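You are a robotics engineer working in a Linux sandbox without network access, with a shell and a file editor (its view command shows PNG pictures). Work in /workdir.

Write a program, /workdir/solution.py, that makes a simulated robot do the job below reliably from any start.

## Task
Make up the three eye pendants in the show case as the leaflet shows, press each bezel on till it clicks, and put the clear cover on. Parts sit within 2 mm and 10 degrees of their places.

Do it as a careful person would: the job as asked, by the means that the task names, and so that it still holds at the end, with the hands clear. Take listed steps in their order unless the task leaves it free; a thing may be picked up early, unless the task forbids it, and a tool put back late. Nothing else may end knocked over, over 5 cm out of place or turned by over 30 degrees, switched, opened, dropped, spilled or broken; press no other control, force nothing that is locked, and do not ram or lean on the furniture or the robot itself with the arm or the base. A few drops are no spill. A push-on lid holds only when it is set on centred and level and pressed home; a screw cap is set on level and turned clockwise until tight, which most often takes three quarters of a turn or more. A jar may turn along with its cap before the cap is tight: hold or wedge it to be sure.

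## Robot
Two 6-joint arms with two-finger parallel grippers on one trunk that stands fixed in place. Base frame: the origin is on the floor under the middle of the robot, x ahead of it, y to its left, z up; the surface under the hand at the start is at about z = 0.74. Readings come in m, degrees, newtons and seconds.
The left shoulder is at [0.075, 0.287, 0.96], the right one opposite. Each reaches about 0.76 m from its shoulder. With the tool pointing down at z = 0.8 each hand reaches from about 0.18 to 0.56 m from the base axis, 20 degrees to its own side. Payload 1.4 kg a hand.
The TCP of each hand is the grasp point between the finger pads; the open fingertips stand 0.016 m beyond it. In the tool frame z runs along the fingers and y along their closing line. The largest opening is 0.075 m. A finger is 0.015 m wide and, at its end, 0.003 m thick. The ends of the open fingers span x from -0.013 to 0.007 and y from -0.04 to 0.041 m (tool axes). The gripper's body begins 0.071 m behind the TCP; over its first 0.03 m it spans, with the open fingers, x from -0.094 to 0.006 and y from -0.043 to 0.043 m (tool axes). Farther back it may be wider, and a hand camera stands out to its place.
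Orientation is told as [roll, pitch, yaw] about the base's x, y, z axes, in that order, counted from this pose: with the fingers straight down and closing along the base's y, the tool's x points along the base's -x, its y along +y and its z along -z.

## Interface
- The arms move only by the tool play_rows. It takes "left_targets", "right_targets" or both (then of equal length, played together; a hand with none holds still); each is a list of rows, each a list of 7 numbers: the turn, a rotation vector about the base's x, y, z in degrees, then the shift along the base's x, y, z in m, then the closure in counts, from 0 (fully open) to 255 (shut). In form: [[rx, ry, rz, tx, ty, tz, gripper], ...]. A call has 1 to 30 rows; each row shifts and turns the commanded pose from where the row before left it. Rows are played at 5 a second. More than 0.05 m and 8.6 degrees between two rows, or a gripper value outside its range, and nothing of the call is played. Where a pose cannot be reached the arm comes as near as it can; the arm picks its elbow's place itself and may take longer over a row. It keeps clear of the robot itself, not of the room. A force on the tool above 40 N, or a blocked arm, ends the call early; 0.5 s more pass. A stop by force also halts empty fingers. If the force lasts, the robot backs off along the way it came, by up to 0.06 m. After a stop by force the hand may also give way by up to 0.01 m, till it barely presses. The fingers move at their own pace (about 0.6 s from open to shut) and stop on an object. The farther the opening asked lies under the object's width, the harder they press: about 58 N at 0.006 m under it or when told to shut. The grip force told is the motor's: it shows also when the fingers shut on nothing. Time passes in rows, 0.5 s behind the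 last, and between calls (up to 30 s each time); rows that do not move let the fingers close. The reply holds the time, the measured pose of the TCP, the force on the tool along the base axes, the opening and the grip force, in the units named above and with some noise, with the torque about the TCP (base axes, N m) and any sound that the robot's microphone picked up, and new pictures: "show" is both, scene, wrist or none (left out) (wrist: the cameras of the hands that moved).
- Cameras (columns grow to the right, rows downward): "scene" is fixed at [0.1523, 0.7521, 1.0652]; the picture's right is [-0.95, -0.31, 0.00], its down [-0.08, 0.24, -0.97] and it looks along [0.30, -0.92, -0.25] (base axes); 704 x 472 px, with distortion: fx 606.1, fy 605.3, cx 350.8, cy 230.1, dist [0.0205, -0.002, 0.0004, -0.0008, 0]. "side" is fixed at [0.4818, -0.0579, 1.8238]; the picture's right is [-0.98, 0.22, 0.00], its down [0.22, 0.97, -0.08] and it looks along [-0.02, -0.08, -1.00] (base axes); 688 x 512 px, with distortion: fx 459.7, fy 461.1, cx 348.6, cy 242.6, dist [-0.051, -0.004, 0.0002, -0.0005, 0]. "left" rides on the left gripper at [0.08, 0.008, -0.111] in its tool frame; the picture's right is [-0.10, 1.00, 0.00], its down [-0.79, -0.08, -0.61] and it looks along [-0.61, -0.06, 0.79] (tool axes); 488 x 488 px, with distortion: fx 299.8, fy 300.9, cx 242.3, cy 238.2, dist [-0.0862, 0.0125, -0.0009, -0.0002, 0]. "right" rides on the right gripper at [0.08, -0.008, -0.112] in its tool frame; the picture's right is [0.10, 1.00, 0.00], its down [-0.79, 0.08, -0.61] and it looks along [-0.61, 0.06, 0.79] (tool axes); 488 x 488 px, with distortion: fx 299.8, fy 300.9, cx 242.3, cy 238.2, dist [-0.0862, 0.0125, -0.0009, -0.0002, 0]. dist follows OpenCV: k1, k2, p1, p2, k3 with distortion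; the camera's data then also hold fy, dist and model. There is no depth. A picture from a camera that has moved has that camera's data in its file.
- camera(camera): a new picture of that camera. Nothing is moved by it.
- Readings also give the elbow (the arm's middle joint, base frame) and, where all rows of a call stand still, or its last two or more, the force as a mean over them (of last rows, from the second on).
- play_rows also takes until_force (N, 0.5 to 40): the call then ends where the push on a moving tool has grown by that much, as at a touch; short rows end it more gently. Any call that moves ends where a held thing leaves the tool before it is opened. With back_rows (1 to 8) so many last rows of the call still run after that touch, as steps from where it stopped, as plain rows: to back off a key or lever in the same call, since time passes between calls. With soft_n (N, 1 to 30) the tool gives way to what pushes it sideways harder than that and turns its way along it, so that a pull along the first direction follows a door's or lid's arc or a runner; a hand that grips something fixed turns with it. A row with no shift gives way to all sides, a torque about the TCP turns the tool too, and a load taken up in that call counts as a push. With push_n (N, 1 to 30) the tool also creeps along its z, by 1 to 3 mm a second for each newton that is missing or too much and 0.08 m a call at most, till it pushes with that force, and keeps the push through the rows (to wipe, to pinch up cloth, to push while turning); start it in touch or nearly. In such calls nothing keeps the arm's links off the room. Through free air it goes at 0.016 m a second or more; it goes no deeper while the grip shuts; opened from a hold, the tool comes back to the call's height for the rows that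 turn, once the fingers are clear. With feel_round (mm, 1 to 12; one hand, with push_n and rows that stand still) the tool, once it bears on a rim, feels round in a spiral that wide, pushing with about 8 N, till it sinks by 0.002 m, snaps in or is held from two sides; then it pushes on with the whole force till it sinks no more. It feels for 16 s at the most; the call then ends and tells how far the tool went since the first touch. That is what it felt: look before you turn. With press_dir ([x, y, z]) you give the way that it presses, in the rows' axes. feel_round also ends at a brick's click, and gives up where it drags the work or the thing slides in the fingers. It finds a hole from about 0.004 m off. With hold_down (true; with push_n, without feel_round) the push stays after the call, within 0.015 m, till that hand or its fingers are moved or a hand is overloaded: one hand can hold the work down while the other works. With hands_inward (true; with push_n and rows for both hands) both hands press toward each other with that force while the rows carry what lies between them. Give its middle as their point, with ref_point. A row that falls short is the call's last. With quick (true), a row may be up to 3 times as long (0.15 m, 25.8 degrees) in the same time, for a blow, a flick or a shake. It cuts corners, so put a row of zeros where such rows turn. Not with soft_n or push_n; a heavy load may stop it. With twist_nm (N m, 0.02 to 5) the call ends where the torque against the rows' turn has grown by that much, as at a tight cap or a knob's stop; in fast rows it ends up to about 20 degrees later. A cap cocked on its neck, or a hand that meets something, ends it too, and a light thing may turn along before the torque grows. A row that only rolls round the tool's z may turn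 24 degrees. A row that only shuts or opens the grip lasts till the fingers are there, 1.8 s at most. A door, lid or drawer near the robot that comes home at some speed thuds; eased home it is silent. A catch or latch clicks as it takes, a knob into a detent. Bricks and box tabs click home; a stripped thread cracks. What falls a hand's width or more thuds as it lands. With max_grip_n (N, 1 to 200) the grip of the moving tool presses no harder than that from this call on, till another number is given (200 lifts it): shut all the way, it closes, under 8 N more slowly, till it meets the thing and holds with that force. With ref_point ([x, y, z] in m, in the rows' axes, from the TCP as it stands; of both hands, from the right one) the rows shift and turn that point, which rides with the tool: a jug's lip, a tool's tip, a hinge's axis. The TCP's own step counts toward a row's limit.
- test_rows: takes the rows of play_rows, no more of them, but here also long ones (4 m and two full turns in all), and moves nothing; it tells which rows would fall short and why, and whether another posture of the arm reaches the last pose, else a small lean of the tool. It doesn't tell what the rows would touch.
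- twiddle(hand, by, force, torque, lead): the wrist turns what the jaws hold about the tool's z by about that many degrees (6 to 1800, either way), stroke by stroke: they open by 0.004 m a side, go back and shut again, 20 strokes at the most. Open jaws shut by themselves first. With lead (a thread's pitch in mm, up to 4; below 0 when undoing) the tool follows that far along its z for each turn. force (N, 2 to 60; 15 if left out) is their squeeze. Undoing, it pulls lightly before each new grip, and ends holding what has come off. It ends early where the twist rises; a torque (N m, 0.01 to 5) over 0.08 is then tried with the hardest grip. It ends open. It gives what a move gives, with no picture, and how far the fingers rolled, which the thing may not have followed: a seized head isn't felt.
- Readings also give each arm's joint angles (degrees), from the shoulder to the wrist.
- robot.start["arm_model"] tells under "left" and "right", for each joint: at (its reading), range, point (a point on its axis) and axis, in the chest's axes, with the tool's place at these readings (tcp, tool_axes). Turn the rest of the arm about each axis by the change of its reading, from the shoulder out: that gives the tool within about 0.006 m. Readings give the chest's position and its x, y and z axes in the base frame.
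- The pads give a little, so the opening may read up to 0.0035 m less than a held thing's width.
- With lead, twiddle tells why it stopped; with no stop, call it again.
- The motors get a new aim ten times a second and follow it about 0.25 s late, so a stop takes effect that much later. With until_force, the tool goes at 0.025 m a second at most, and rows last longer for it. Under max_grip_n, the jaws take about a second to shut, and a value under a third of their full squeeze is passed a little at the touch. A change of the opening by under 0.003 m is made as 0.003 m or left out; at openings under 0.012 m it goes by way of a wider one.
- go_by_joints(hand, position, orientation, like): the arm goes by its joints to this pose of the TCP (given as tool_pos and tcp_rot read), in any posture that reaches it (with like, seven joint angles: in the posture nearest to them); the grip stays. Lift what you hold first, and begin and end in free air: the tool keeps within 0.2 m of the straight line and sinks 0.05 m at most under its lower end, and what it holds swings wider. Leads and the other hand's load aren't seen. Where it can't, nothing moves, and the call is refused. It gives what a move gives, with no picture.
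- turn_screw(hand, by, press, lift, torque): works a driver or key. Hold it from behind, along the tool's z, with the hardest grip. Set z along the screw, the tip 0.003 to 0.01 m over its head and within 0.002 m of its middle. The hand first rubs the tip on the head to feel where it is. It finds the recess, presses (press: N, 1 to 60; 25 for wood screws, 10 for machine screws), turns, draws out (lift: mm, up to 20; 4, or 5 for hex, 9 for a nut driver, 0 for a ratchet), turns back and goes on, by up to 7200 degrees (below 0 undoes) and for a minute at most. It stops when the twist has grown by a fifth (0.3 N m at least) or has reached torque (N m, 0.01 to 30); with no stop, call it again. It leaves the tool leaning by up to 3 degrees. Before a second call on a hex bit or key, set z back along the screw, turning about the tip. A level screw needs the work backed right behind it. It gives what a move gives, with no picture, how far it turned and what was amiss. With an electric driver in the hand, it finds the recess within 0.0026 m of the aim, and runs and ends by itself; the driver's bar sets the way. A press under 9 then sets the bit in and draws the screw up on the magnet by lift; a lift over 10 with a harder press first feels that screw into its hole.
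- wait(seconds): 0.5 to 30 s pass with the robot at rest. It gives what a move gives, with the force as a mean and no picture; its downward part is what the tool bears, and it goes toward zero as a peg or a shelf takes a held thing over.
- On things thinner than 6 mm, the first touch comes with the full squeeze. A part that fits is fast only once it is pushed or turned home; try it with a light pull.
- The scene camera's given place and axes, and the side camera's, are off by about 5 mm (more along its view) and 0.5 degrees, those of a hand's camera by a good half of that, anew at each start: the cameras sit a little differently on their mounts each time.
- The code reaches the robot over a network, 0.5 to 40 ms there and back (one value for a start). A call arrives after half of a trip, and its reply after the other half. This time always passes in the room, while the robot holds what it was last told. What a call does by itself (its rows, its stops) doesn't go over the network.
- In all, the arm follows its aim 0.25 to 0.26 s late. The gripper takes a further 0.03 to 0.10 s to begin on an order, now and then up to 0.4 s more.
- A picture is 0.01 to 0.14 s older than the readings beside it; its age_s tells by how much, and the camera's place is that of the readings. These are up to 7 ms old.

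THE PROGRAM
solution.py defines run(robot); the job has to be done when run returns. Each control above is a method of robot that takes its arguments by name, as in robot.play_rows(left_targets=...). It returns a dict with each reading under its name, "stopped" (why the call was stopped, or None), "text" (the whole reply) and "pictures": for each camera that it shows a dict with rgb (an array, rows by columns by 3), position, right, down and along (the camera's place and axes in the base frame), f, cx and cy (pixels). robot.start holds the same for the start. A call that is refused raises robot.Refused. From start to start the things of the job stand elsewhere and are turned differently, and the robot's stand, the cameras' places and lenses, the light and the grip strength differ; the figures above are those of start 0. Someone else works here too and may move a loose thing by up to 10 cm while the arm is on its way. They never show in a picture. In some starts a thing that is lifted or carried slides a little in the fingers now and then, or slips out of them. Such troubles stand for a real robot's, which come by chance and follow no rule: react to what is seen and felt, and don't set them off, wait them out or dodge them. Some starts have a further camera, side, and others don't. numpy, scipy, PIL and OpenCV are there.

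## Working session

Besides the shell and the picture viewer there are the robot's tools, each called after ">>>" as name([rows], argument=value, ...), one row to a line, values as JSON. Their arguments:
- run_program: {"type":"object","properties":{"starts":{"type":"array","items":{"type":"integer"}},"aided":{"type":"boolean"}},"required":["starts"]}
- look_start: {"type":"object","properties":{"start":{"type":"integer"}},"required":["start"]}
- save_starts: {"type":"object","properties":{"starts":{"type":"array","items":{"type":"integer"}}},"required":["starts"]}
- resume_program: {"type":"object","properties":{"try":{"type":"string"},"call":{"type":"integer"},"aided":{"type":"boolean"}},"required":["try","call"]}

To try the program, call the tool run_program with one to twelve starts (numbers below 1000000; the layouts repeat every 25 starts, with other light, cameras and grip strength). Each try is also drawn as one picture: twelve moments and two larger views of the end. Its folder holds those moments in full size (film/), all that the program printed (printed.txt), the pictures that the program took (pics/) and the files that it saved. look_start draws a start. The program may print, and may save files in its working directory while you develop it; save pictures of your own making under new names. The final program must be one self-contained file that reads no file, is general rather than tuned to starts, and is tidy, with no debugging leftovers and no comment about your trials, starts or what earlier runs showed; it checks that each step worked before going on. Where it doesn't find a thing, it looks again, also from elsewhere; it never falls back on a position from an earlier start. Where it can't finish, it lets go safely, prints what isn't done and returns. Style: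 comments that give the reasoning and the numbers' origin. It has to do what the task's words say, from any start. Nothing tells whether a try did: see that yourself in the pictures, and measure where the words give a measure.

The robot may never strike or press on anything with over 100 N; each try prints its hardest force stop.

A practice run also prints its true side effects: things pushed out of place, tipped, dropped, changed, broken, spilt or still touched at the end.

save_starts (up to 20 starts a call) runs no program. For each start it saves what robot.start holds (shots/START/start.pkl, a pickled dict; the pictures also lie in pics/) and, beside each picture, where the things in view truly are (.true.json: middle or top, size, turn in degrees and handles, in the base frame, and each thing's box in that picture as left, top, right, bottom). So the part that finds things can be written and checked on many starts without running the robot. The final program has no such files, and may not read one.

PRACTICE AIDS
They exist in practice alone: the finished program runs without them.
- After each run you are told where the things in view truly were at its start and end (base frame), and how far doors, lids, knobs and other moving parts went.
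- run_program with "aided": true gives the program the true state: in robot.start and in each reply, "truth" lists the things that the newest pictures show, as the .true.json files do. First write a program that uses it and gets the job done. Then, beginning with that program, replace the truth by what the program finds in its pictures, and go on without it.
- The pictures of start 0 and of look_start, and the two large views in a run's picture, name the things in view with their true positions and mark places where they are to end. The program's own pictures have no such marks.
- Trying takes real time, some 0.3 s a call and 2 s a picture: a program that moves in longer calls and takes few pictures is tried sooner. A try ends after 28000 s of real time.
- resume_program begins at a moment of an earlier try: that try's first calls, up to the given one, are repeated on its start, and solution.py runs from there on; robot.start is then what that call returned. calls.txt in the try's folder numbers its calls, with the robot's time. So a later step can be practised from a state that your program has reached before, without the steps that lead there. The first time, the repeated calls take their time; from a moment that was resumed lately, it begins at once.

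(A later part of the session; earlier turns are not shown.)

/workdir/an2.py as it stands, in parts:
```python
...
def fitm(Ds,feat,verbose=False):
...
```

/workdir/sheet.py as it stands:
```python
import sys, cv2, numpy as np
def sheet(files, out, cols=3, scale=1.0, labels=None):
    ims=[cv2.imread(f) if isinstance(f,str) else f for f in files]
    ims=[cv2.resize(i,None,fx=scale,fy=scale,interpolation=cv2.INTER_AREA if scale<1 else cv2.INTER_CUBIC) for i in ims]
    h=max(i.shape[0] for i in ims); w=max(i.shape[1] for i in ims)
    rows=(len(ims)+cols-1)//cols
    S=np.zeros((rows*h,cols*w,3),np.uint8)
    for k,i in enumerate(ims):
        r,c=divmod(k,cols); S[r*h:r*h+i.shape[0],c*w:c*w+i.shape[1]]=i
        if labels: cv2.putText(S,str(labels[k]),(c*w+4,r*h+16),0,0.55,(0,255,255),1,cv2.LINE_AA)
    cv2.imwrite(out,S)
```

>>> run_program(starts=[19,20,22,10,13,14,3,27,41,32], aided=true)

```text
start 19: the program ran to its end; ended at 60 s after 40 calls; force stops 0; side effects: none; picture: runs/012_start19/film.png
truly, at the start (base frame, m): show case middle [0.361, -0.162, 0.755], turned 74.0 degrees; locket back middle [0.539, -0.259, 0.744], turned -88.0 degrees; locket eye middle [0.635, 0.105, 0.746], turned -159.0 degrees; locket back middle [0.466, -0.483, 0.744], turned -101.0 degrees; locket eye middle [0.345, 0.029, 0.752], turned -172.0 degrees; locket back middle [0.351, 0.009, 0.744], turned 14.0 degrees; locket eye middle [0.386, 0.181, 0.746], turned -32.0 degrees; case cover middle [0.548, 0.142, 0.766], turned 95.0 degrees; snap bezel middle [0.555, -0.049, 0.745], turned -85.0 degrees; snap bezel middle [0.505, -0.364, 0.745], turned 73.0 degrees; snap bezel middle [0.492, -0.159, 0.745], turned 131.0 degrees; dragon eye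 middle [0.45, 0.455, 0.75], turned -65.0 degrees; clay horn middle [0.45, 0.33, 0.76], turned -90.0 degrees; clay horn middle [0.508, 0.33, 0.76], turned -90.0 degrees; clay eyelid middle [0.533, 0.433, 0.757], turned -94.0 degrees; drying board middle [0.46, 0.085, 0.747], turned -90.0 degrees
truly, at the end (base frame, m): show case middle [0.361, -0.162, 0.755], turned 74.0 degrees; locket back middle [0.539, -0.259, 0.744], turned -88.0 degrees; locket eye middle [0.635, 0.105, 0.746], turned -159.0 degrees; locket back middle [0.466, -0.483, 0.744], turned -101.0 degrees; locket eye middle [0.345, 0.029, 0.752], turned -172.0 degrees; locket back middle [0.351, 0.009, 0.744], turned 14.0 degrees; locket eye middle [0.386, 0.181, 0.746], turned -32.0 degrees; case cover middle [0.548, 0.142, 0.766], turned 95.0 degrees; snap bezel middle [0.555, -0.049, 0.745], turned -85.0 degrees; snap bezel middle [0.505, -0.364, 0.745], turned 73.0 degrees; snap bezel middle [0.492, -0.159, 0.745], turned 131.0 degrees; clay horn middle [0.45, 0.33, 0.76], turned -90.0 degrees; dragon eye middle [0.45, 0.455, 0.75], turned -65.0 degrees; clay horn middle [0.508, 0.33, 0.76], turned -90.0 degrees; clay eyelid middle [0.533, 0.433, 0.757], turned -94.0 degrees; clay horn middle [0.566, 0.33, 0.76], turned -90.0 degrees

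start 20: the program ran to its end; ended at 58 s after 40 calls; force stops 0; side effects: none; picture: runs/012_start20/film.png
truly, at the start (base frame, m): show case middle [0.525, -0.07, 0.755], turned -81.0 degrees; locket back middle [0.273, -0.25, 0.744], turned 9.0 degrees; locket eye middle [0.365, -0.156, 0.752], turned -16.0 degrees; locket back middle [0.611, -0.239, 0.744], turned 78.0 degrees; locket eye middle [0.433, 0.335, 0.746], turned -168.0 degrees; locket back middle [0.378, -0.14, 0.744], turned 152.0 degrees; locket eye middle [0.421, -0.013, 0.752], turned -65.0 degrees; case cover middle [0.567, 0.182, 0.766], turned -100.0 degrees; snap bezel middle [0.635, -0.337, 0.745], turned -110.0 degrees; snap bezel middle [0.399, -0.029, 0.745], turned 108.0 degrees; snap bezel middle [0.371, -0.266, 0.745], turned -171.0 degrees; clay horn middle [0.45, 0.43, 0.76], turned -90.0 degrees; dragon eye middle [0.45, 0.555, 0.75], turned -65.0 degrees; clay horn middle [0.508, 0.43, 0.76], turned -90.0 degrees; clay eyelid middle [0.533, 0.533, 0.757], turned -94.0 degrees; clay horn middle [0.566, 0.43, 0.76], turned -90.0 degrees
truly, at the end (base frame, m): show case middle [0.525, -0.07, 0.755], turned -81.0 degrees; locket back middle [0.273, -0.25, 0.744], turned 9.0 degrees; locket eye middle [0.365, -0.156, 0.752], turned -16.0 degrees; locket back middle [0.611, -0.239, 0.744], turned 78.0 degrees; locket eye middle [0.433, 0.335, 0.746], turned -168.0 degrees; locket back middle [0.378, -0.14, 0.744], turned 152.0 degrees; locket eye middle [0.421, -0.013, 0.752], turned -65.0 degrees; case cover middle [0.567, 0.182, 0.766], turned -100.0 degrees; snap bezel middle [0.635, -0.337, 0.745], turned -110.0 degrees; snap bezel middle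 [0.399, -0.029, 0.745], turned 108.0 degrees; snap bezel middle [0.371, -0.266, 0.745], turned -171.0 degrees; clay horn middle [0.45, 0.43, 0.76], turned -90.0 degrees; clay horn middle [0.508, 0.43, 0.76], turned -90.0 degrees; drying board middle [0.46, 0.185, 0.747], turned -90.0 degrees; dragon eye middle [0.45, 0.555, 0.75], turned -65.0 degrees; clay horn middle [0.566, 0.43, 0.76], turned -90.0 degrees

start 22: the program ran to its end; ended at 57 s after 40 calls; force stops 0; side effects: none; picture: runs/012_start22/film.png
truly, at the start (base frame, m): show case middle [0.572, -0.007, 0.755], turned 94.0 degrees; locket back middle [0.361, 0.147, 0.744], turned 151.0 degrees; locket eye middle [0.402, -0.042, 0.755], turned -25.0 degrees; locket back middle [0.35, -0.168, 0.744], turned -118.0 degrees; locket eye middle [0.355, 0.225, 0.746], turned 128.0 degrees; locket back middle [0.399, -0.026, 0.744], turned -1.0 degrees; locket eye middle [0.422, 0.075, 0.746], turned -75.0 degrees; case cover middle [0.577, 0.348, 0.766], turned 65.0 degrees; snap bezel middle [0.511, -0.235, 0.745], turned -42.0 degrees; snap bezel middle [0.647, -0.195, 0.745], turned 171.0 degrees; snap bezel middle [0.602, -0.266, 0.745], turned -101.0 degrees; clay horn middle [0.45, 0.53, 0.76], turned -90.0 degrees; clay horn middle [0.508, 0.53, 0.76], turned -90.0 degrees; drying board middle [0.46, 0.285, 0.747], turned -90.0 degrees; dragon eye middle [0.45, 0.655, 0.75], turned -65.0 degrees; clay horn middle [0.566, 0.53, 0.76], turned -90.0 degrees
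truly, at the end (base frame, m): show case middle [0.572, -0.007, 0.755], turned 94.0 degrees; locket back middle [0.361, 0.147, 0.744], turned 151.0 degrees; locket eye middle [0.402, -0.042, 0.755], turned -25.0 degrees; locket back middle [0.35, -0.168, 0.744], turned -118.0 degrees; locket eye middle [0.355, 0.225, 0.746], turned 128.0 degrees; locket back middle [0.399, -0.026, 0.744], turned -1.0 degrees; locket eye middle [0.422, 0.075, 0.746], turned -75.0 degrees; case cover middle [0.577, 0.348, 0.766], turned 65.0 degrees; snap bezel middle [0.511, -0.235, 0.745], turned -42.0 degrees; snap bezel middle [0.647, -0.195, 0.745], turned 171.0 degrees; snap bezel middle [0.602, -0.266, 0.745], turned -101.0 degrees; drying board middle [0.46, 0.285, 0.747], turned -90.0 degrees; clay horn middle [0.45, 0.53, 0.76], turned -90.0 degrees; clay horn middle [0.508, 0.53, 0.76], turned -90.0 degrees; clay horn middle [0.566, 0.53, 0.76], turned -90.0 degrees; dragon eye middle [0.45, 0.655, 0.75], turned -65.0 degrees

start 10: the program ran to its end; ended at 60 s after 40 calls; force stops 0; side effects: none; picture: runs/012_start10/film.png
truly, at the start (base frame, m): show case middle [0.417, 0.065, 0.755], turned -174.0 degrees; locket back middle [0.581, -0.066, 0.744], turned 22.0 degrees; locket eye middle [0.511, -0.081, 0.746], turned -8.0 degrees; locket back middle [0.457, -0.238, 0.744], turned 43.0 degrees; locket eye middle [0.434, 0.245, 0.746], turned -93.0 degrees; locket back middle [0.604, 0.072, 0.744], turned -152.0 degrees; locket eye middle [0.516, 0.309, 0.759], turned 137.0 degrees; case cover middle [0.649, 0.266, 0.766], turned 86.0 degrees; snap bezel middle [0.493, -0.154, 0.745], turned -49.0 degrees; snap bezel middle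 [0.702, -0.073, 0.745], turned -56.0 degrees; snap bezel middle [0.786, -0.314, 0.745], turned 175.0 degrees; clay horn middle [0.5, 0.48, 0.76], turned -90.0 degrees; dragon eye middle [0.5, 0.605, 0.75], turned -65.0 degrees; clay horn middle [0.558, 0.48, 0.76], turned -90.0 degrees; drying board middle [0.511, 0.242, 0.747], turned -104.0 degrees; clay eyelid middle [0.583, 0.583, 0.757], turned -94.0 degrees
truly, at the end (base frame, m): show case middle [0.417, 0.065, 0.755], turned -174.0 degrees; locket back middle [0.581, -0.066, 0.744], turned 22.0 degrees; locket eye middle [0.511, -0.081, 0.746], turned -8.0 degrees; locket back middle [0.457, -0.238, 0.744], turned 43.0 degrees; locket eye middle [0.434, 0.245, 0.746], turned -93.0 degrees; locket back middle [0.604, 0.072, 0.744], turned -152.0 degrees; locket eye middle [0.516, 0.309, 0.759], turned 137.0 degrees; case cover middle [0.649, 0.266, 0.766], turned 86.0 degrees; snap bezel middle [0.493, -0.154, 0.745], turned -49.0 degrees; snap bezel middle [0.702, -0.073, 0.745], turned -56.0 degrees; snap bezel middle [0.786, -0.314, 0.745], turned 175.0 degrees; clay horn middle [0.5, 0.48, 0.76], turned -90.0 degrees; drying board middle [0.511, 0.242, 0.747], turned -104.0 degrees; clay horn middle [0.558, 0.48, 0.76], turned -90.0 degrees; dragon eye middle [0.5, 0.605, 0.75], turned -65.0 degrees; clay horn middle [0.616, 0.48, 0.76], turned -90.0 degrees

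start 13: the program ran to its end; ended at 61 s after 40 calls; force stops 0; side effects: none; picture: runs/012_start13/film.png
truly, at the start (base frame, m): show case middle [0.471, -0.042, 0.755], turned 178.0 degrees; locket back middle [0.629, -0.209, 0.744], turned -42.0 degrees; locket eye middle [0.424, 0.118, 0.746], turned 63.0 degrees; locket back middle [0.419, -0.331, 0.744], turned -77.0 degrees; locket eye middle [0.507, 0.07, 0.746], turned -136.0 degrees; locket back middle [0.626, 0.09, 0.744], turned -127.0 degrees; locket eye middle [0.629, 0.015, 0.746], turned 102.0 degrees; case cover middle [0.657, 0.231, 0.766], turned 83.0 degrees; snap bezel middle [0.448, -0.251, 0.745], turned 180.0 degrees; snap bezel middle [0.69, -0.028, 0.745], turned -1.0 degrees; snap bezel middle [0.383, -0.157, 0.745], turned -32.0 degrees; clay horn middle [0.5, 0.48, 0.76], turned -90.0 degrees; dragon eye middle [0.5, 0.605, 0.75], turned -65.0 degrees; clay horn middle [0.558, 0.48, 0.76], turned -90.0 degrees; drying board middle [0.51, 0.235, 0.747], turned -90.0 degrees; clay eyelid middle [0.583, 0.583, 0.757], turned -94.0 degrees
truly, at the end (base frame, m): show case middle [0.471, -0.042, 0.755], turned 178.0 degrees; locket back middle [0.629, -0.209, 0.744], turned -42.0 degrees; locket eye middle [0.424, 0.118, 0.746], turned 63.0 degrees; locket back middle [0.419, -0.331, 0.744], turned -77.0 degrees; locket eye middle [0.507, 0.07, 0.746], turned -136.0 degrees; locket back middle [0.626, 0.09, 0.744], turned -127.0 degrees; locket eye middle [0.629, 0.015, 0.746], turned 102.0 degrees; case cover middle [0.657, 0.231, 0.766], turned 83.0 degrees; snap bezel middle [0.448, -0.251, 0.745], turned 180.0 degrees; snap bezel middle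 [0.69, -0.028, 0.745], turned -1.0 degrees; snap bezel middle [0.383, -0.157, 0.745], turned -32.0 degrees; clay horn middle [0.5, 0.48, 0.76], turned -90.0 degrees; drying board middle [0.51, 0.235, 0.747], turned -90.0 degrees; clay horn middle [0.558, 0.48, 0.76], turned -90.0 degrees; clay horn middle [0.616, 0.48, 0.76], turned -90.0 degrees; clay horn middle [0.674, 0.48, 0.76], turned -90.0 degrees

start 14: the program ran to its end; ended at 59 s after 40 calls; force stops 0; side effects: none; picture: runs/012_start14/film.png
truly, at the start (base frame, m): show case middle [0.568, -0.021, 0.755], turned 7.0 degrees; locket back middle [0.405, -0.026, 0.744], turned -128.0 degrees; locket eye middle [0.521, 0.23, 0.746], turned 18.0 degrees; locket back middle [0.72, -0.17, 0.744], turned 174.0 degrees; locket eye middle [0.638, 0.219, 0.746], turned -153.0 degrees; locket back middle [0.544, -0.218, 0.744], turned -159.0 degrees; locket eye middle [0.362, 0.126, 0.746], turned -96.0 degrees; case cover middle [0.529, 0.119, 0.766], turned 13.0 degrees; snap bezel middle [0.319, -0.185, 0.745], turned 32.0 degrees; snap bezel middle [0.523, -0.325, 0.745], turned -108.0 degrees; snap bezel middle [0.349, -0.297, 0.745], turned 112.0 degrees; clay horn middle [0.45, 0.53, 0.76], turned -90.0 degrees; clay horn middle [0.508, 0.53, 0.76], turned -90.0 degrees; drying board middle [0.46, 0.285, 0.747], turned -90.0 degrees; dragon eye middle [0.45, 0.655, 0.75], turned -65.0 degrees; clay horn middle [0.566, 0.53, 0.76], turned -90.0 degrees
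truly, at the end (base frame, m): show case middle [0.568, -0.021, 0.755], turned 7.0 degrees; locket back middle [0.405, -0.026, 0.744], turned -128.0 degrees; locket eye middle [0.521, 0.23, 0.746], turned 18.0 degrees; locket back middle [0.72, -0.17, 0.744], turned 174.0 degrees; locket eye middle [0.638, 0.219, 0.746], turned -153.0 degrees; locket back middle [0.544, -0.218, 0.744], turned -159.0 degrees; locket eye middle [0.362, 0.126, 0.746], turned -96.0 degrees; case cover middle [0.529, 0.119, 0.766], turned 13.0 degrees; snap bezel middle [0.319, -0.185, 0.745], turned 32.0 degrees; snap bezel middle [0.523, -0.325, 0.745], turned -108.0 degrees; snap bezel middle [0.349, -0.297, 0.745], turned 112.0 degrees; drying board middle [0.46, 0.285, 0.747], turned -90.0 degrees; clay horn middle [0.45, 0.53, 0.76], turned -90.0 degrees; clay horn middle [0.508, 0.53, 0.76], turned -90.0 degrees; clay horn middle [0.566, 0.53, 0.76], turned -90.0 degrees; dragon eye middle [0.45, 0.655, 0.75], turned -65.0 degrees

start 3: the program ran to its end; ended at 60 s after 40 calls; force stops 0; side effects: none; picture: runs/012_start3/film.png
truly, at the start (base frame, m): show case middle [0.549, 0.036, 0.755], turned -90.0 degrees; locket back middle [0.567, -0.302, 0.744], turned -87.0 degrees; locket eye middle [0.448, 0.017, 0.746], turned -106.0 degrees; locket back middle [0.648, -0.292, 0.744], turned -100.0 degrees; locket eye middle [0.413, 0.224, 0.746], turned -12.0 degrees; locket back middle [0.507, -0.121, 0.744], turned 158.0 degrees; locket eye middle [0.439, 0.352, 0.746], turned -114.0 degrees; case cover middle [0.696, 0.094, 0.766], turned -80.0 degrees; snap bezel middle [0.462, -0.202, 0.745], turned 153.0 degrees; snap bezel middle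 [0.564, -0.215, 0.745], turned 47.0 degrees; snap bezel middle [0.477, -0.29, 0.745], turned 56.0 degrees; drying board middle [0.51, 0.235, 0.747], turned -90.0 degrees; clay horn middle [0.5, 0.48, 0.76], turned -90.0 degrees; clay horn middle [0.558, 0.48, 0.76], turned -90.0 degrees; clay horn middle [0.616, 0.48, 0.76], turned -90.0 degrees
truly, at the end (base frame, m): show case middle [0.549, 0.036, 0.755], turned -90.0 degrees; locket back middle [0.567, -0.302, 0.744], turned -87.0 degrees; locket eye middle [0.448, 0.017, 0.746], turned -106.0 degrees; locket back middle [0.648, -0.292, 0.744], turned -100.0 degrees; locket eye middle [0.413, 0.224, 0.746], turned -12.0 degrees; locket back middle [0.507, -0.121, 0.744], turned 158.0 degrees; locket eye middle [0.439, 0.352, 0.746], turned -114.0 degrees; case cover middle [0.696, 0.094, 0.766], turned -80.0 degrees; snap bezel middle [0.462, -0.202, 0.745], turned 153.0 degrees; snap bezel middle [0.564, -0.215, 0.745], turned 47.0 degrees; snap bezel middle [0.477, -0.29, 0.745], turned 56.0 degrees; clay horn middle [0.5, 0.48, 0.76], turned -90.0 degrees; drying board middle [0.51, 0.235, 0.747], turned -90.0 degrees; clay horn middle [0.558, 0.48, 0.76], turned -90.0 degrees; dragon eye middle [0.5, 0.605, 0.75], turned -65.0 degrees; clay horn middle [0.616, 0.48, 0.76], turned -90.0 degrees

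start 27: the program ran to its end; ended at 57 s after 40 calls; force stops 0; side effects: none; picture: runs/012_start27/film.png
truly, at the start (base frame, m): show case middle [0.627, 0.059, 0.755], turned -107.0 degrees; locket back middle [0.466, 0.002, 0.744], turned -161.0 degrees; locket eye middle [0.433, 0.071, 0.746], turned 10.0 degrees; locket back middle [0.539, -0.092, 0.744], turned 77.0 degrees; locket eye middle [0.472, 0.426, 0.746], turned 115.0 degrees; locket back middle [0.478, -0.357, 0.744], turned -146.0 degrees; locket eye middle [0.459, 0.214, 0.746], turned 144.0 degrees; case cover middle [0.628, 0.287, 0.766], turned -102.0 degrees; snap bezel middle [0.414, -0.114, 0.745], turned -105.0 degrees; snap bezel middle [0.688, -0.268, 0.745], turned 62.0 degrees; snap bezel middle [0.371, -0.196, 0.745], turned -12.0 degrees; drying board middle [0.518, 0.324, 0.747], turned -92.0 degrees; clay horn middle [0.5, 0.53, 0.76], turned -90.0 degrees; clay horn middle [0.558, 0.53, 0.76], turned -90.0 degrees
truly, at the end (base frame, m): show case middle [0.627, 0.059, 0.755], turned -107.0 degrees; locket back middle [0.466, 0.002, 0.744], turned -161.0 degrees; locket eye middle [0.433, 0.071, 0.746], turned 10.0 degrees; locket back middle [0.539, -0.092, 0.744], turned 77.0 degrees; locket eye middle [0.472, 0.426, 0.746], turned 115.0 degrees; locket back middle [0.478, -0.357, 0.744], turned -146.0 degrees; locket eye middle [0.459, 0.214, 0.746], turned 144.0 degrees; case cover middle [0.628, 0.287, 0.766], turned -102.0 degrees; snap bezel middle [0.414, -0.114, 0.745], turned -105.0 degrees; snap bezel middle [0.688, -0.268, 0.745], turned 62.0 degrees; snap bezel middle [0.371, -0.196, 0.745], turned -12.0 degrees; drying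 board middle [0.518, 0.324, 0.747], turned -92.0 degrees; clay horn middle [0.5, 0.53, 0.76], turned -90.0 degrees; clay horn middle [0.558, 0.53, 0.76], turned -90.0 degrees; clay horn middle [0.616, 0.53, 0.76], turned -90.0 degrees; dragon eye middle [0.5, 0.655, 0.75], turned -65.0 degrees

start 41: the program ran to its end; ended at 58 s after 40 calls; force stops 0; side effects: none; picture: runs/012_start41/film.png
truly, at the start (base frame, m): show case middle [0.626, -0.072, 0.755], turned -48.0 degrees; locket back middle [0.541, -0.29, 0.744], turned 120.0 degrees; locket eye middle [0.334, 0.112, 0.751], turned 160.0 degrees; locket back middle [0.336, -0.303, 0.744], turned 96.0 degrees; locket eye middle [0.533, 0.262, 0.746], turned -4.0 degrees; locket back middle [0.665, -0.405, 0.744], turned -95.0 degrees; locket eye middle [0.478, -0.094, 0.746], turned -23.0 degrees; case cover middle [0.686, 0.209, 0.766], turned -90.0 degrees; snap bezel middle [0.334, -0.173, 0.745], turned -86.0 degrees; snap bezel middle [0.523, 0.126, 0.745], turned -104.0 degrees; snap bezel middle [0.469, -0.189, 0.745], turned -157.0 degrees; clay horn middle [0.5, 0.38, 0.76], turned -90.0 degrees; dragon eye middle [0.5, 0.505, 0.75], turned -65.0 degrees; clay horn middle [0.558, 0.38, 0.76], turned -90.0 degrees; clay eyelid middle [0.583, 0.483, 0.757], turned -94.0 degrees; clay horn middle [0.616, 0.38, 0.76], turned -90.0 degrees
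truly, at the end (base frame, m): show case middle [0.626, -0.072, 0.755], turned -48.0 degrees; locket back middle [0.541, -0.29, 0.744], turned 120.0 degrees; locket eye middle [0.334, 0.112, 0.751], turned 160.0 degrees; locket back middle [0.336, -0.303, 0.744], turned 96.0 degrees; locket eye middle [0.533, 0.262, 0.746], turned -4.0 degrees; locket back middle [0.665, -0.405, 0.744], turned -95.0 degrees; locket eye middle [0.478, -0.094, 0.746], turned -23.0 degrees; case cover middle [0.686, 0.209, 0.766], turned -90.0 degrees; snap bezel middle [0.334, -0.173, 0.745], turned -86.0 degrees; snap bezel middle [0.523, 0.126, 0.745], turned -104.0 degrees; snap bezel middle [0.469, -0.189, 0.745], turned -157.0 degrees; clay horn middle [0.5, 0.38, 0.76], turned -90.0 degrees; clay horn middle [0.558, 0.38, 0.76], turned -90.0 degrees; dragon eye middle [0.5, 0.505, 0.75], turned -65.0 degrees; drying board middle [0.38, 0.064, 0.747], turned -78.0 degrees; clay horn middle [0.616, 0.38, 0.76], turned -90.0 degrees

start 32: the program ran to its end; ended at 61 s after 40 calls; force stops 0; side effects: none; picture: runs/012_start32/film.png
truly, at the start (base frame, m): show case middle [0.553, -0.105, 0.755], turned -98.0 degrees; locket back middle [0.603, -0.27, 0.744], turned 118.0 degrees; locket eye middle [0.591, 0.053, 0.746], turned 68.0 degrees; locket back middle [0.39, -0.383, 0.744], turned -75.0 degrees; locket eye middle [0.425, 0.2, 0.752], turned -138.0 degrees; locket back middle [0.479, -0.291, 0.744], turned -46.0 degrees; locket eye middle [0.369, 0.12, 0.746], turned -77.0 degrees; case cover middle [0.63, 0.312, 0.766], turned 165.0 degrees; snap bezel middle [0.313, -0.049, 0.745], turned 77.0 degrees; snap bezel middle [0.297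, -0.21, 0.745], turned 98.0 degrees; snap bezel middle [0.394, -0.115, 0.745], turned 42.0 degrees; drying board middle [0.435, 0.254, 0.747], turned -67.0 degrees
truly, at the end (base frame, m): show case middle [0.553, -0.105, 0.755], turned -98.0 degrees; locket back middle [0.603, -0.27, 0.744], turned 118.0 degrees; locket eye middle [0.591, 0.053, 0.746], turned 68.0 degrees; locket back middle [0.39, -0.383, 0.744], turned -75.0 degrees; locket eye middle [0.425, 0.2, 0.752], turned -138.0 degrees; locket back middle [0.479, -0.291, 0.744], turned -46.0 degrees; locket eye middle [0.369, 0.12, 0.746], turned -77.0 degrees; case cover middle [0.63, 0.312, 0.766], turned 165.0 degrees; snap bezel middle [0.313, -0.049, 0.745], turned 77.0 degrees; snap bezel middle [0.297, -0.21, 0.745], turned 98.0 degrees; snap bezel middle [0.394, -0.115, 0.745], turned 42.0 degrees; drying board middle [0.435, 0.254, 0.747], turned -67.0 degrees; clay horn middle [0.45, 0.48, 0.76], turned -90.0 degrees; clay horn middle [0.508, 0.48, 0.76], turned -90.0 degrees; clay horn middle [0.566, 0.48, 0.76], turned -90.0 degrees; dragon eye middle [0.45, 0.605, 0.75], turned -65.0 degrees
```

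```bash
cd /workdir && cat > data.py <<'E'
"""load logged runs"""
import pickle,cv2,numpy as np,glob,os
def load(d):
    L=pickle.load(open(d+'/log.pkl','rb')); L['dir']=d; return L
def pic(L,n,cam=None):
    "picture dict of call n (1-based; 0 = start)"
    P=(L['calls'][n-1][2] if n else L['start'])['pictures']; cam=cam or list(P)[0]
    return {**P[cam],'rgb':cv2.imread('%s/pics/%03d_%s.png'%(L['dir'],n,cam))[...,::-1].copy()}
E
python - <<'E'
from data import *
from sheet import sheet
L=load('runs/012_start20'); ims=[pic(L,n)['rgb'][:380,:,::-1] for n,a,k in L['notes'] if 'q' in k]
sheet(ims,'tmp/a.png',6,.62)
print(L['calls'][3][2].keys())
E
```

```text
[ WARN:0@0.010] global loadsave.cpp:275 findDecoder imread_('runs/012_start20/pics/004_left.png'): can't open/read file: check file path/integrity
Traceback (most recent call last):
  File "<stdin>", line 3, in <module>
  File "/workdir/data.py", line 8, in pic
    return {**P[cam],'rgb':cv2.imread('%s/pics/%03d_%s.png'%(L['dir'],n,cam))[...,::-1].copy()}
                           ~~~~~~~~~~~~~~~~~~~~~~~~~~~~~~~~~~~~~~~~~~~~~~~~~~^^^^^^^^^^
TypeError: 'NoneType' object is not subscriptable
```

View /workdir/tmp/a.png

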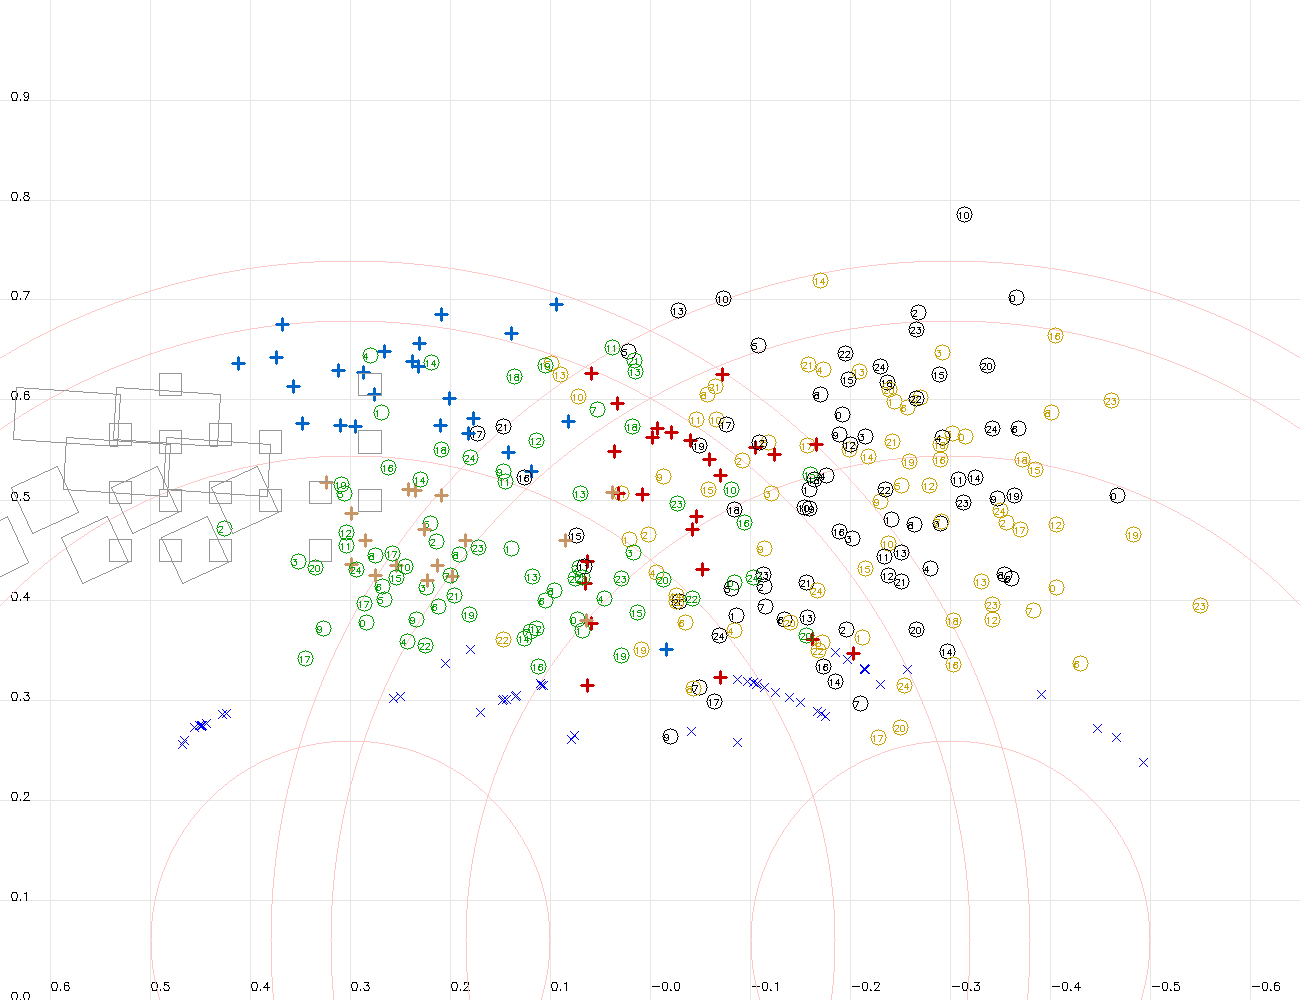

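```bash
cd /workdir && ls runs/012_start20/pics/*.png | xargs -n1 basename | tr '\n' ' '; head -8 runs/012_start20/calls.txt | cut -c1-150
```

```text
000_left.png 000_right.png 000_scene.png 000_side.png 005_left.png 007_left.png 009_left.png 012_left.png 014_left.png 016_left.png 019_left.png 021_left.png 024_left.png 028_right.png 030_right.png 033_right.png 035_right.png 038_right.png 040_right.png 043_right.png 045_right.png 048_right.png 1 2.0 s play_rows
2 3.7 s play_rows
3 5.1 s play_rows
4 5.1 s camera
5 7.7 s play_rows
6 7.7 s camera
7 9.4 s play_rows
8 9.5 s camera
```

```bash
cd /workdir && cat > data.py <<'E'
"""load logged runs"""
import pickle,cv2,numpy as np,glob,os
def load(d):
    L=pickle.load(open(d+'/log.pkl','rb')); L['dir']=d
    files=sorted(f for f in glob.glob(d+'/pics/*.png') if not os.path.basename(f).startswith('000')); L['files']={}
    groups={}
    for f in files: groups.setdefault(int(os.path.basename(f).split('_')[0]),[]).append(f)
    nums=sorted(groups); idx=[i+1 for i,c in enumerate(L['calls']) if c[2].get('pictures')]
    L['num']={0:0,**dict(zip(idx,nums[-len(idx):] if idx else []))}
    return L
def pic(L,n,cam=None):
    "picture dict of call n (1-based; 0 = start)"
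    P=(L['calls'][n-1][2] if n else L['start'])['pictures']; cam=cam or list(P)[0]
    return {**P[cam],'rgb':cv2.imread('%s/pics/%03d_%s.png'%(L['dir'],L['num'][n],cam))[...,::-1].copy()}
E
python - <<'E'
from data import *
from sheet import sheet
L=load('runs/012_start20'); ims=[pic(L,n)['rgb'][:380,:,::-1] for n,a,k in L['notes'] if 'q' in k]
sheet(ims,'tmp/a.png',6,.62)
print(L['calls'][3][2].keys())
E
```

```text
dict_keys(['stopped', 'text', 'taken', 'truth', 'pictures'])
```

View /workdir/tmp/a.png

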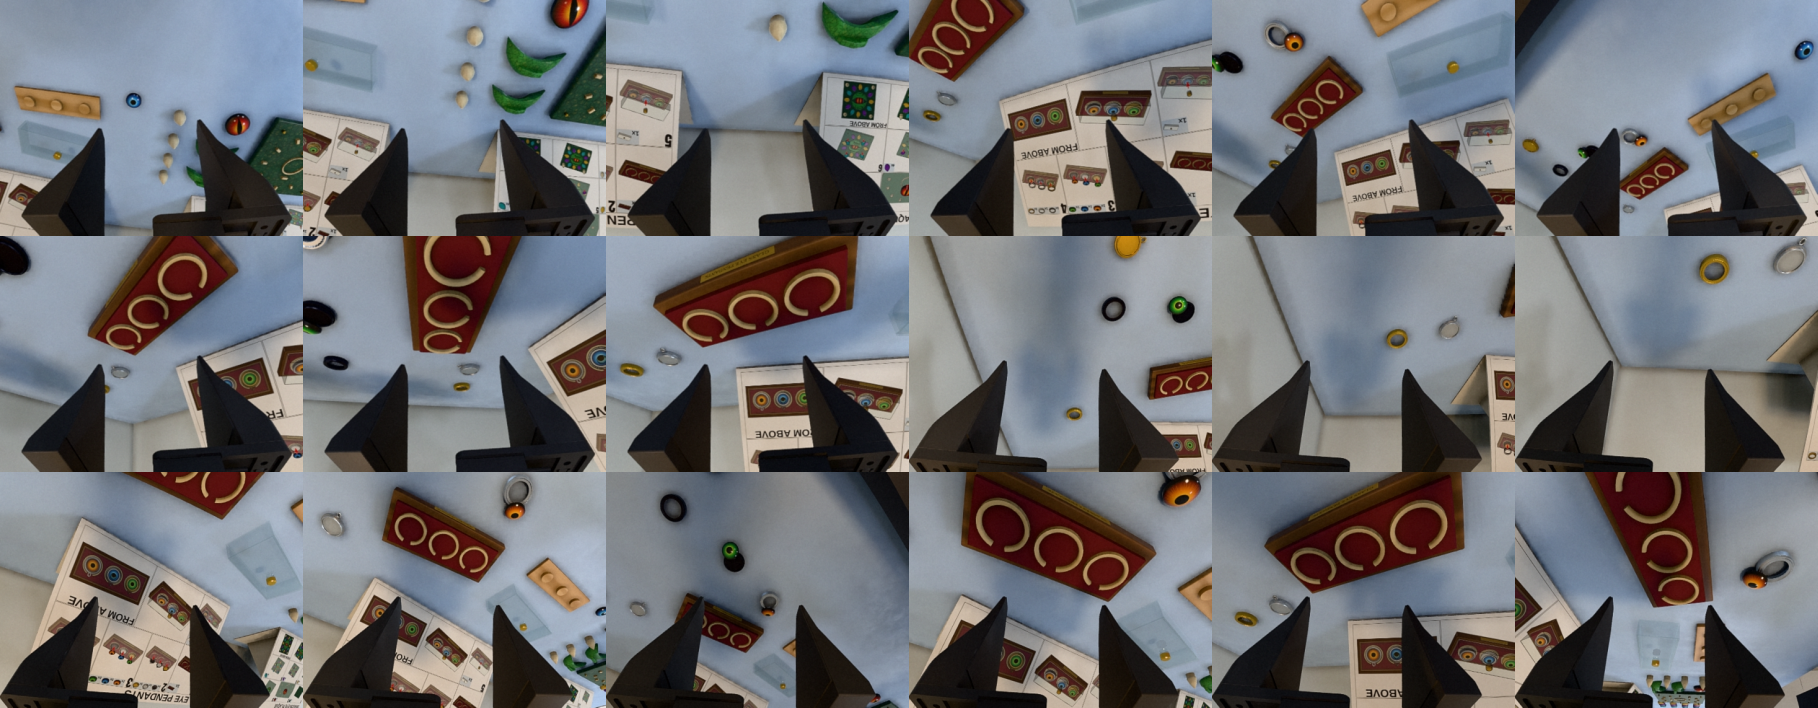

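```bash
cd /workdir
python - <<'E' 2>&1 | cut -c1-220
import an2,numpy as np
from an2 import *
for s in(5,9,10,21): fitm([d for d in D if d['s']==s and d['good']>170],lambda d:np.array([np.ones(6),d['tau'],d['mv']]),True)
print(np.mean([d['tau'] for d in D],0),np.std([d['tau'] for d in D],0))
E
```

```text
  n 43 mad [0.18 0.17 0.15 0.25 0.23 0.35] rms [0.28 0.17 0.14 0.41 0.42 0.45]
   cam [-0.14  0.07 -0.02] [ 1.83 -1.06  1.65] [-0.22 -0.8   1.45 -0.15  0.85 -0.02] [-0.    0.04 -0.23  0.72  1.27 -0.03] [-0.14 -0.15 -0.19 -0.2  -0.1  -0.06]
   cam [-0.49  0.08  0.05] [ 2.6  -7.35 -1.22] [-0.07 -2.6   2.1  -1.25 -0.19  3.77] [-0.    0.11 -0.14  0.55  2.52  0.01] [-0.13 -0.08 -0.08 -0.03 -0.08 -0.07]
  n 43 mad [0.11 0.18 0.1  0.44 0.26 0.37] rms [0.13 0.23 0.14 0.6  0.36 0.5 ]
   cam [-0.17  0.08  0.22] [-0.62  2.98  0.33] [-0.9   0.95 -0.33  1.74  0.86 -4.2 ] [-0.   -0.   -0.05  0.57 -0.73 -0.02] [-0.16 -0.07 -0.06 -0.13 -0.13 -0.09]
   cam [-0.32  0.2   0.46] [-1.7  -3.05 -3.96] [ 0.77 -1.45  2.01 -1.23  0.16  2.34] [-0.    0.08 -0.28  0.83  0.7  -0.01] [-0.13 -0.17 -0.22 -0.13 -0.13 -0.07]
  n 44 mad [0.18 0.12 0.19 0.28 0.37 0.41] rms [0.28 0.17 0.17 0.33 0.51 0.44]
   cam [-0.51  0.04  0.02] [-0.23 -0.81  0.12] [ 0.74 -0.55  0.63 -1.17  3.39  1.25] [0.   0.03 0.02 0.43 0.93 0.07] [-0.14 -0.05 -0.06 -0.1  -0.1  -0.08]
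   cam [-0.48  0.19  0.06] [ 2.23 -6.04  4.07] [-1.08 -2.59  0.94 -0.45 -2.46  1.62] [ 0.    0.13  0.16  0.65  3.56 -0.03] [-0.13 -0.06 -0.09 -0.05 -0.1   0.03]
  n 44 mad [0.15 0.11 0.17 0.2  0.29 0.32] rms [0.22 0.13 0.16 0.41 0.51 0.34]
   cam [-0.08 -0.15 -0.06] [-1.24 -2.95 -6.39] [-0.26 -1.62  0.95 -1.87 -0.93  1.59] [-0.    0.1  -0.06  0.24  0.8   0.01] [-0.11 -0.04 -0.02 -0.03 -0.09 -0.06]
   cam [-0.11 -0.09  0.01] [ 0.67 -3.58 -6.73] [ 0.3  -1.21  0.72 -1.97  1.76  2.16] [-0.    0.08 -0.07  0.69  1.02  0.01] [-0.16 -0.05 -0.01 -0.01 -0.13 -0.07]
[ 0.   11.44  5.23  0.39 -0.01  0.  ] [0.   1.17 0.25 0.27 0.09 0.  ]
```

```bash
cd /workdir && python - <<'E'
from data import *
np.set_printoptions(precision=2,suppress=True,linewidth=190)
for d in sorted(glob.glob('runs/012_*')):
    L=load(d); o={'left':[],'right':[]}
    for n,a,k in L['notes']:
        if 'q' in k:
            I=pic(L,n)['rgb'][:330].astype(float); m=(I[...,2]>1.1*I[...,0])&(I[...,2]>60); o[a[1]].append([*np.median(I[m],0),m.mean()])
    print(d[-7:],*[(np.median(np.array(v)[:,:2]/np.array(v)[:,2:3],0),np.ptp(np.array(v)[:,0]/np.array(v)[:,2]).round(2),np.array(v)[:,2].min(),np.array(v)[:,2].max(),np.array(v)[:,3].min().round(2)) for v in o.values()])
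E
```

```text
start10 (array([0.84, 0.93]), np.float64(0.05), np.float64(130.0), np.float64(180.0), np.float64(0.13)) (array([0.87, 0.93]), np.float64(0.04), np.float64(116.0), np.float64(146.0), np.float64(0.09))
start13 (array([0.86, 0.92]), np.float64(0.05), np.float64(120.0), np.float64(158.0), np.float64(0.41)) (array([0.82, 0.9 ]), np.float64(0.06), np.float64(146.0), np.float64(178.0), np.float64(0.35))
start14 (array([0.84, 0.93]), np.float64(0.06), np.float64(147.0), np.float64(197.0), np.float64(0.37)) (array([0.86, 0.93]), np.float64(0.04), np.float64(159.0), np.float64(194.0), np.float64(0.31))
start19 (array([0.75, 0.86]), np.float64(0.05), np.float64(111.0), np.float64(158.0), np.float64(0.39)) (array([0.78, 0.88]), np.float64(0.06), np.float64(128.0), np.float64(169.0), np.float64(0.44))
start20 (array([0.81, 0.9 ]), np.float64(0.07), np.float64(162.0), np.float64(182.0), np.float64(0.35)) (array([0.86, 0.92]), np.float64(0.07), np.float64(131.0), np.float64(177.0), np.float64(0.31))
start22 (array([0.8 , 0.88]), np.float64(0.09), np.float64(127.0), np.float64(170.0), np.float64(0.21)) (array([0.82, 0.91]), np.float64(0.08), np.float64(105.0), np.float64(141.0), np.float64(0.08))
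start27 (array([0.86, 0.94]), np.float64(0.05), np.float64(129.0), np.float64(155.0), np.float64(0.18)) (array([0.88, 0.96]), np.float64(0.05), np.float64(99.0), np.float64(159.0), np.float64(0.18))
_start3 (array([0.83, 0.87]), np.float64(0.1), np.float64(121.0), np.float64(163.0), np.float64(0.17)) (array([0.86, 0.93]), np.float64(0.05), np.float64(109.0), np.float64(174.0), np.float64(0.26))
start32 (array([0.84, 0.92]), np.float64(0.06), np.float64(99.0), np.float64(141.0), np.float64(0.08)) (array([0.84, 0.9 ]), np.float64(0.04), np.float64(82.0), np.float64(141.0), np.float64(0.09))
start41 (array([0.78, 0.86]), np.float64(0.05), np.float64(130.0), np.float64(161.0), np.float64(0.48)) (array([0.84, 0.91]), np.float64(0.06), np.float64(141.0), np.float64(167.0), np.float64(0.41))
```

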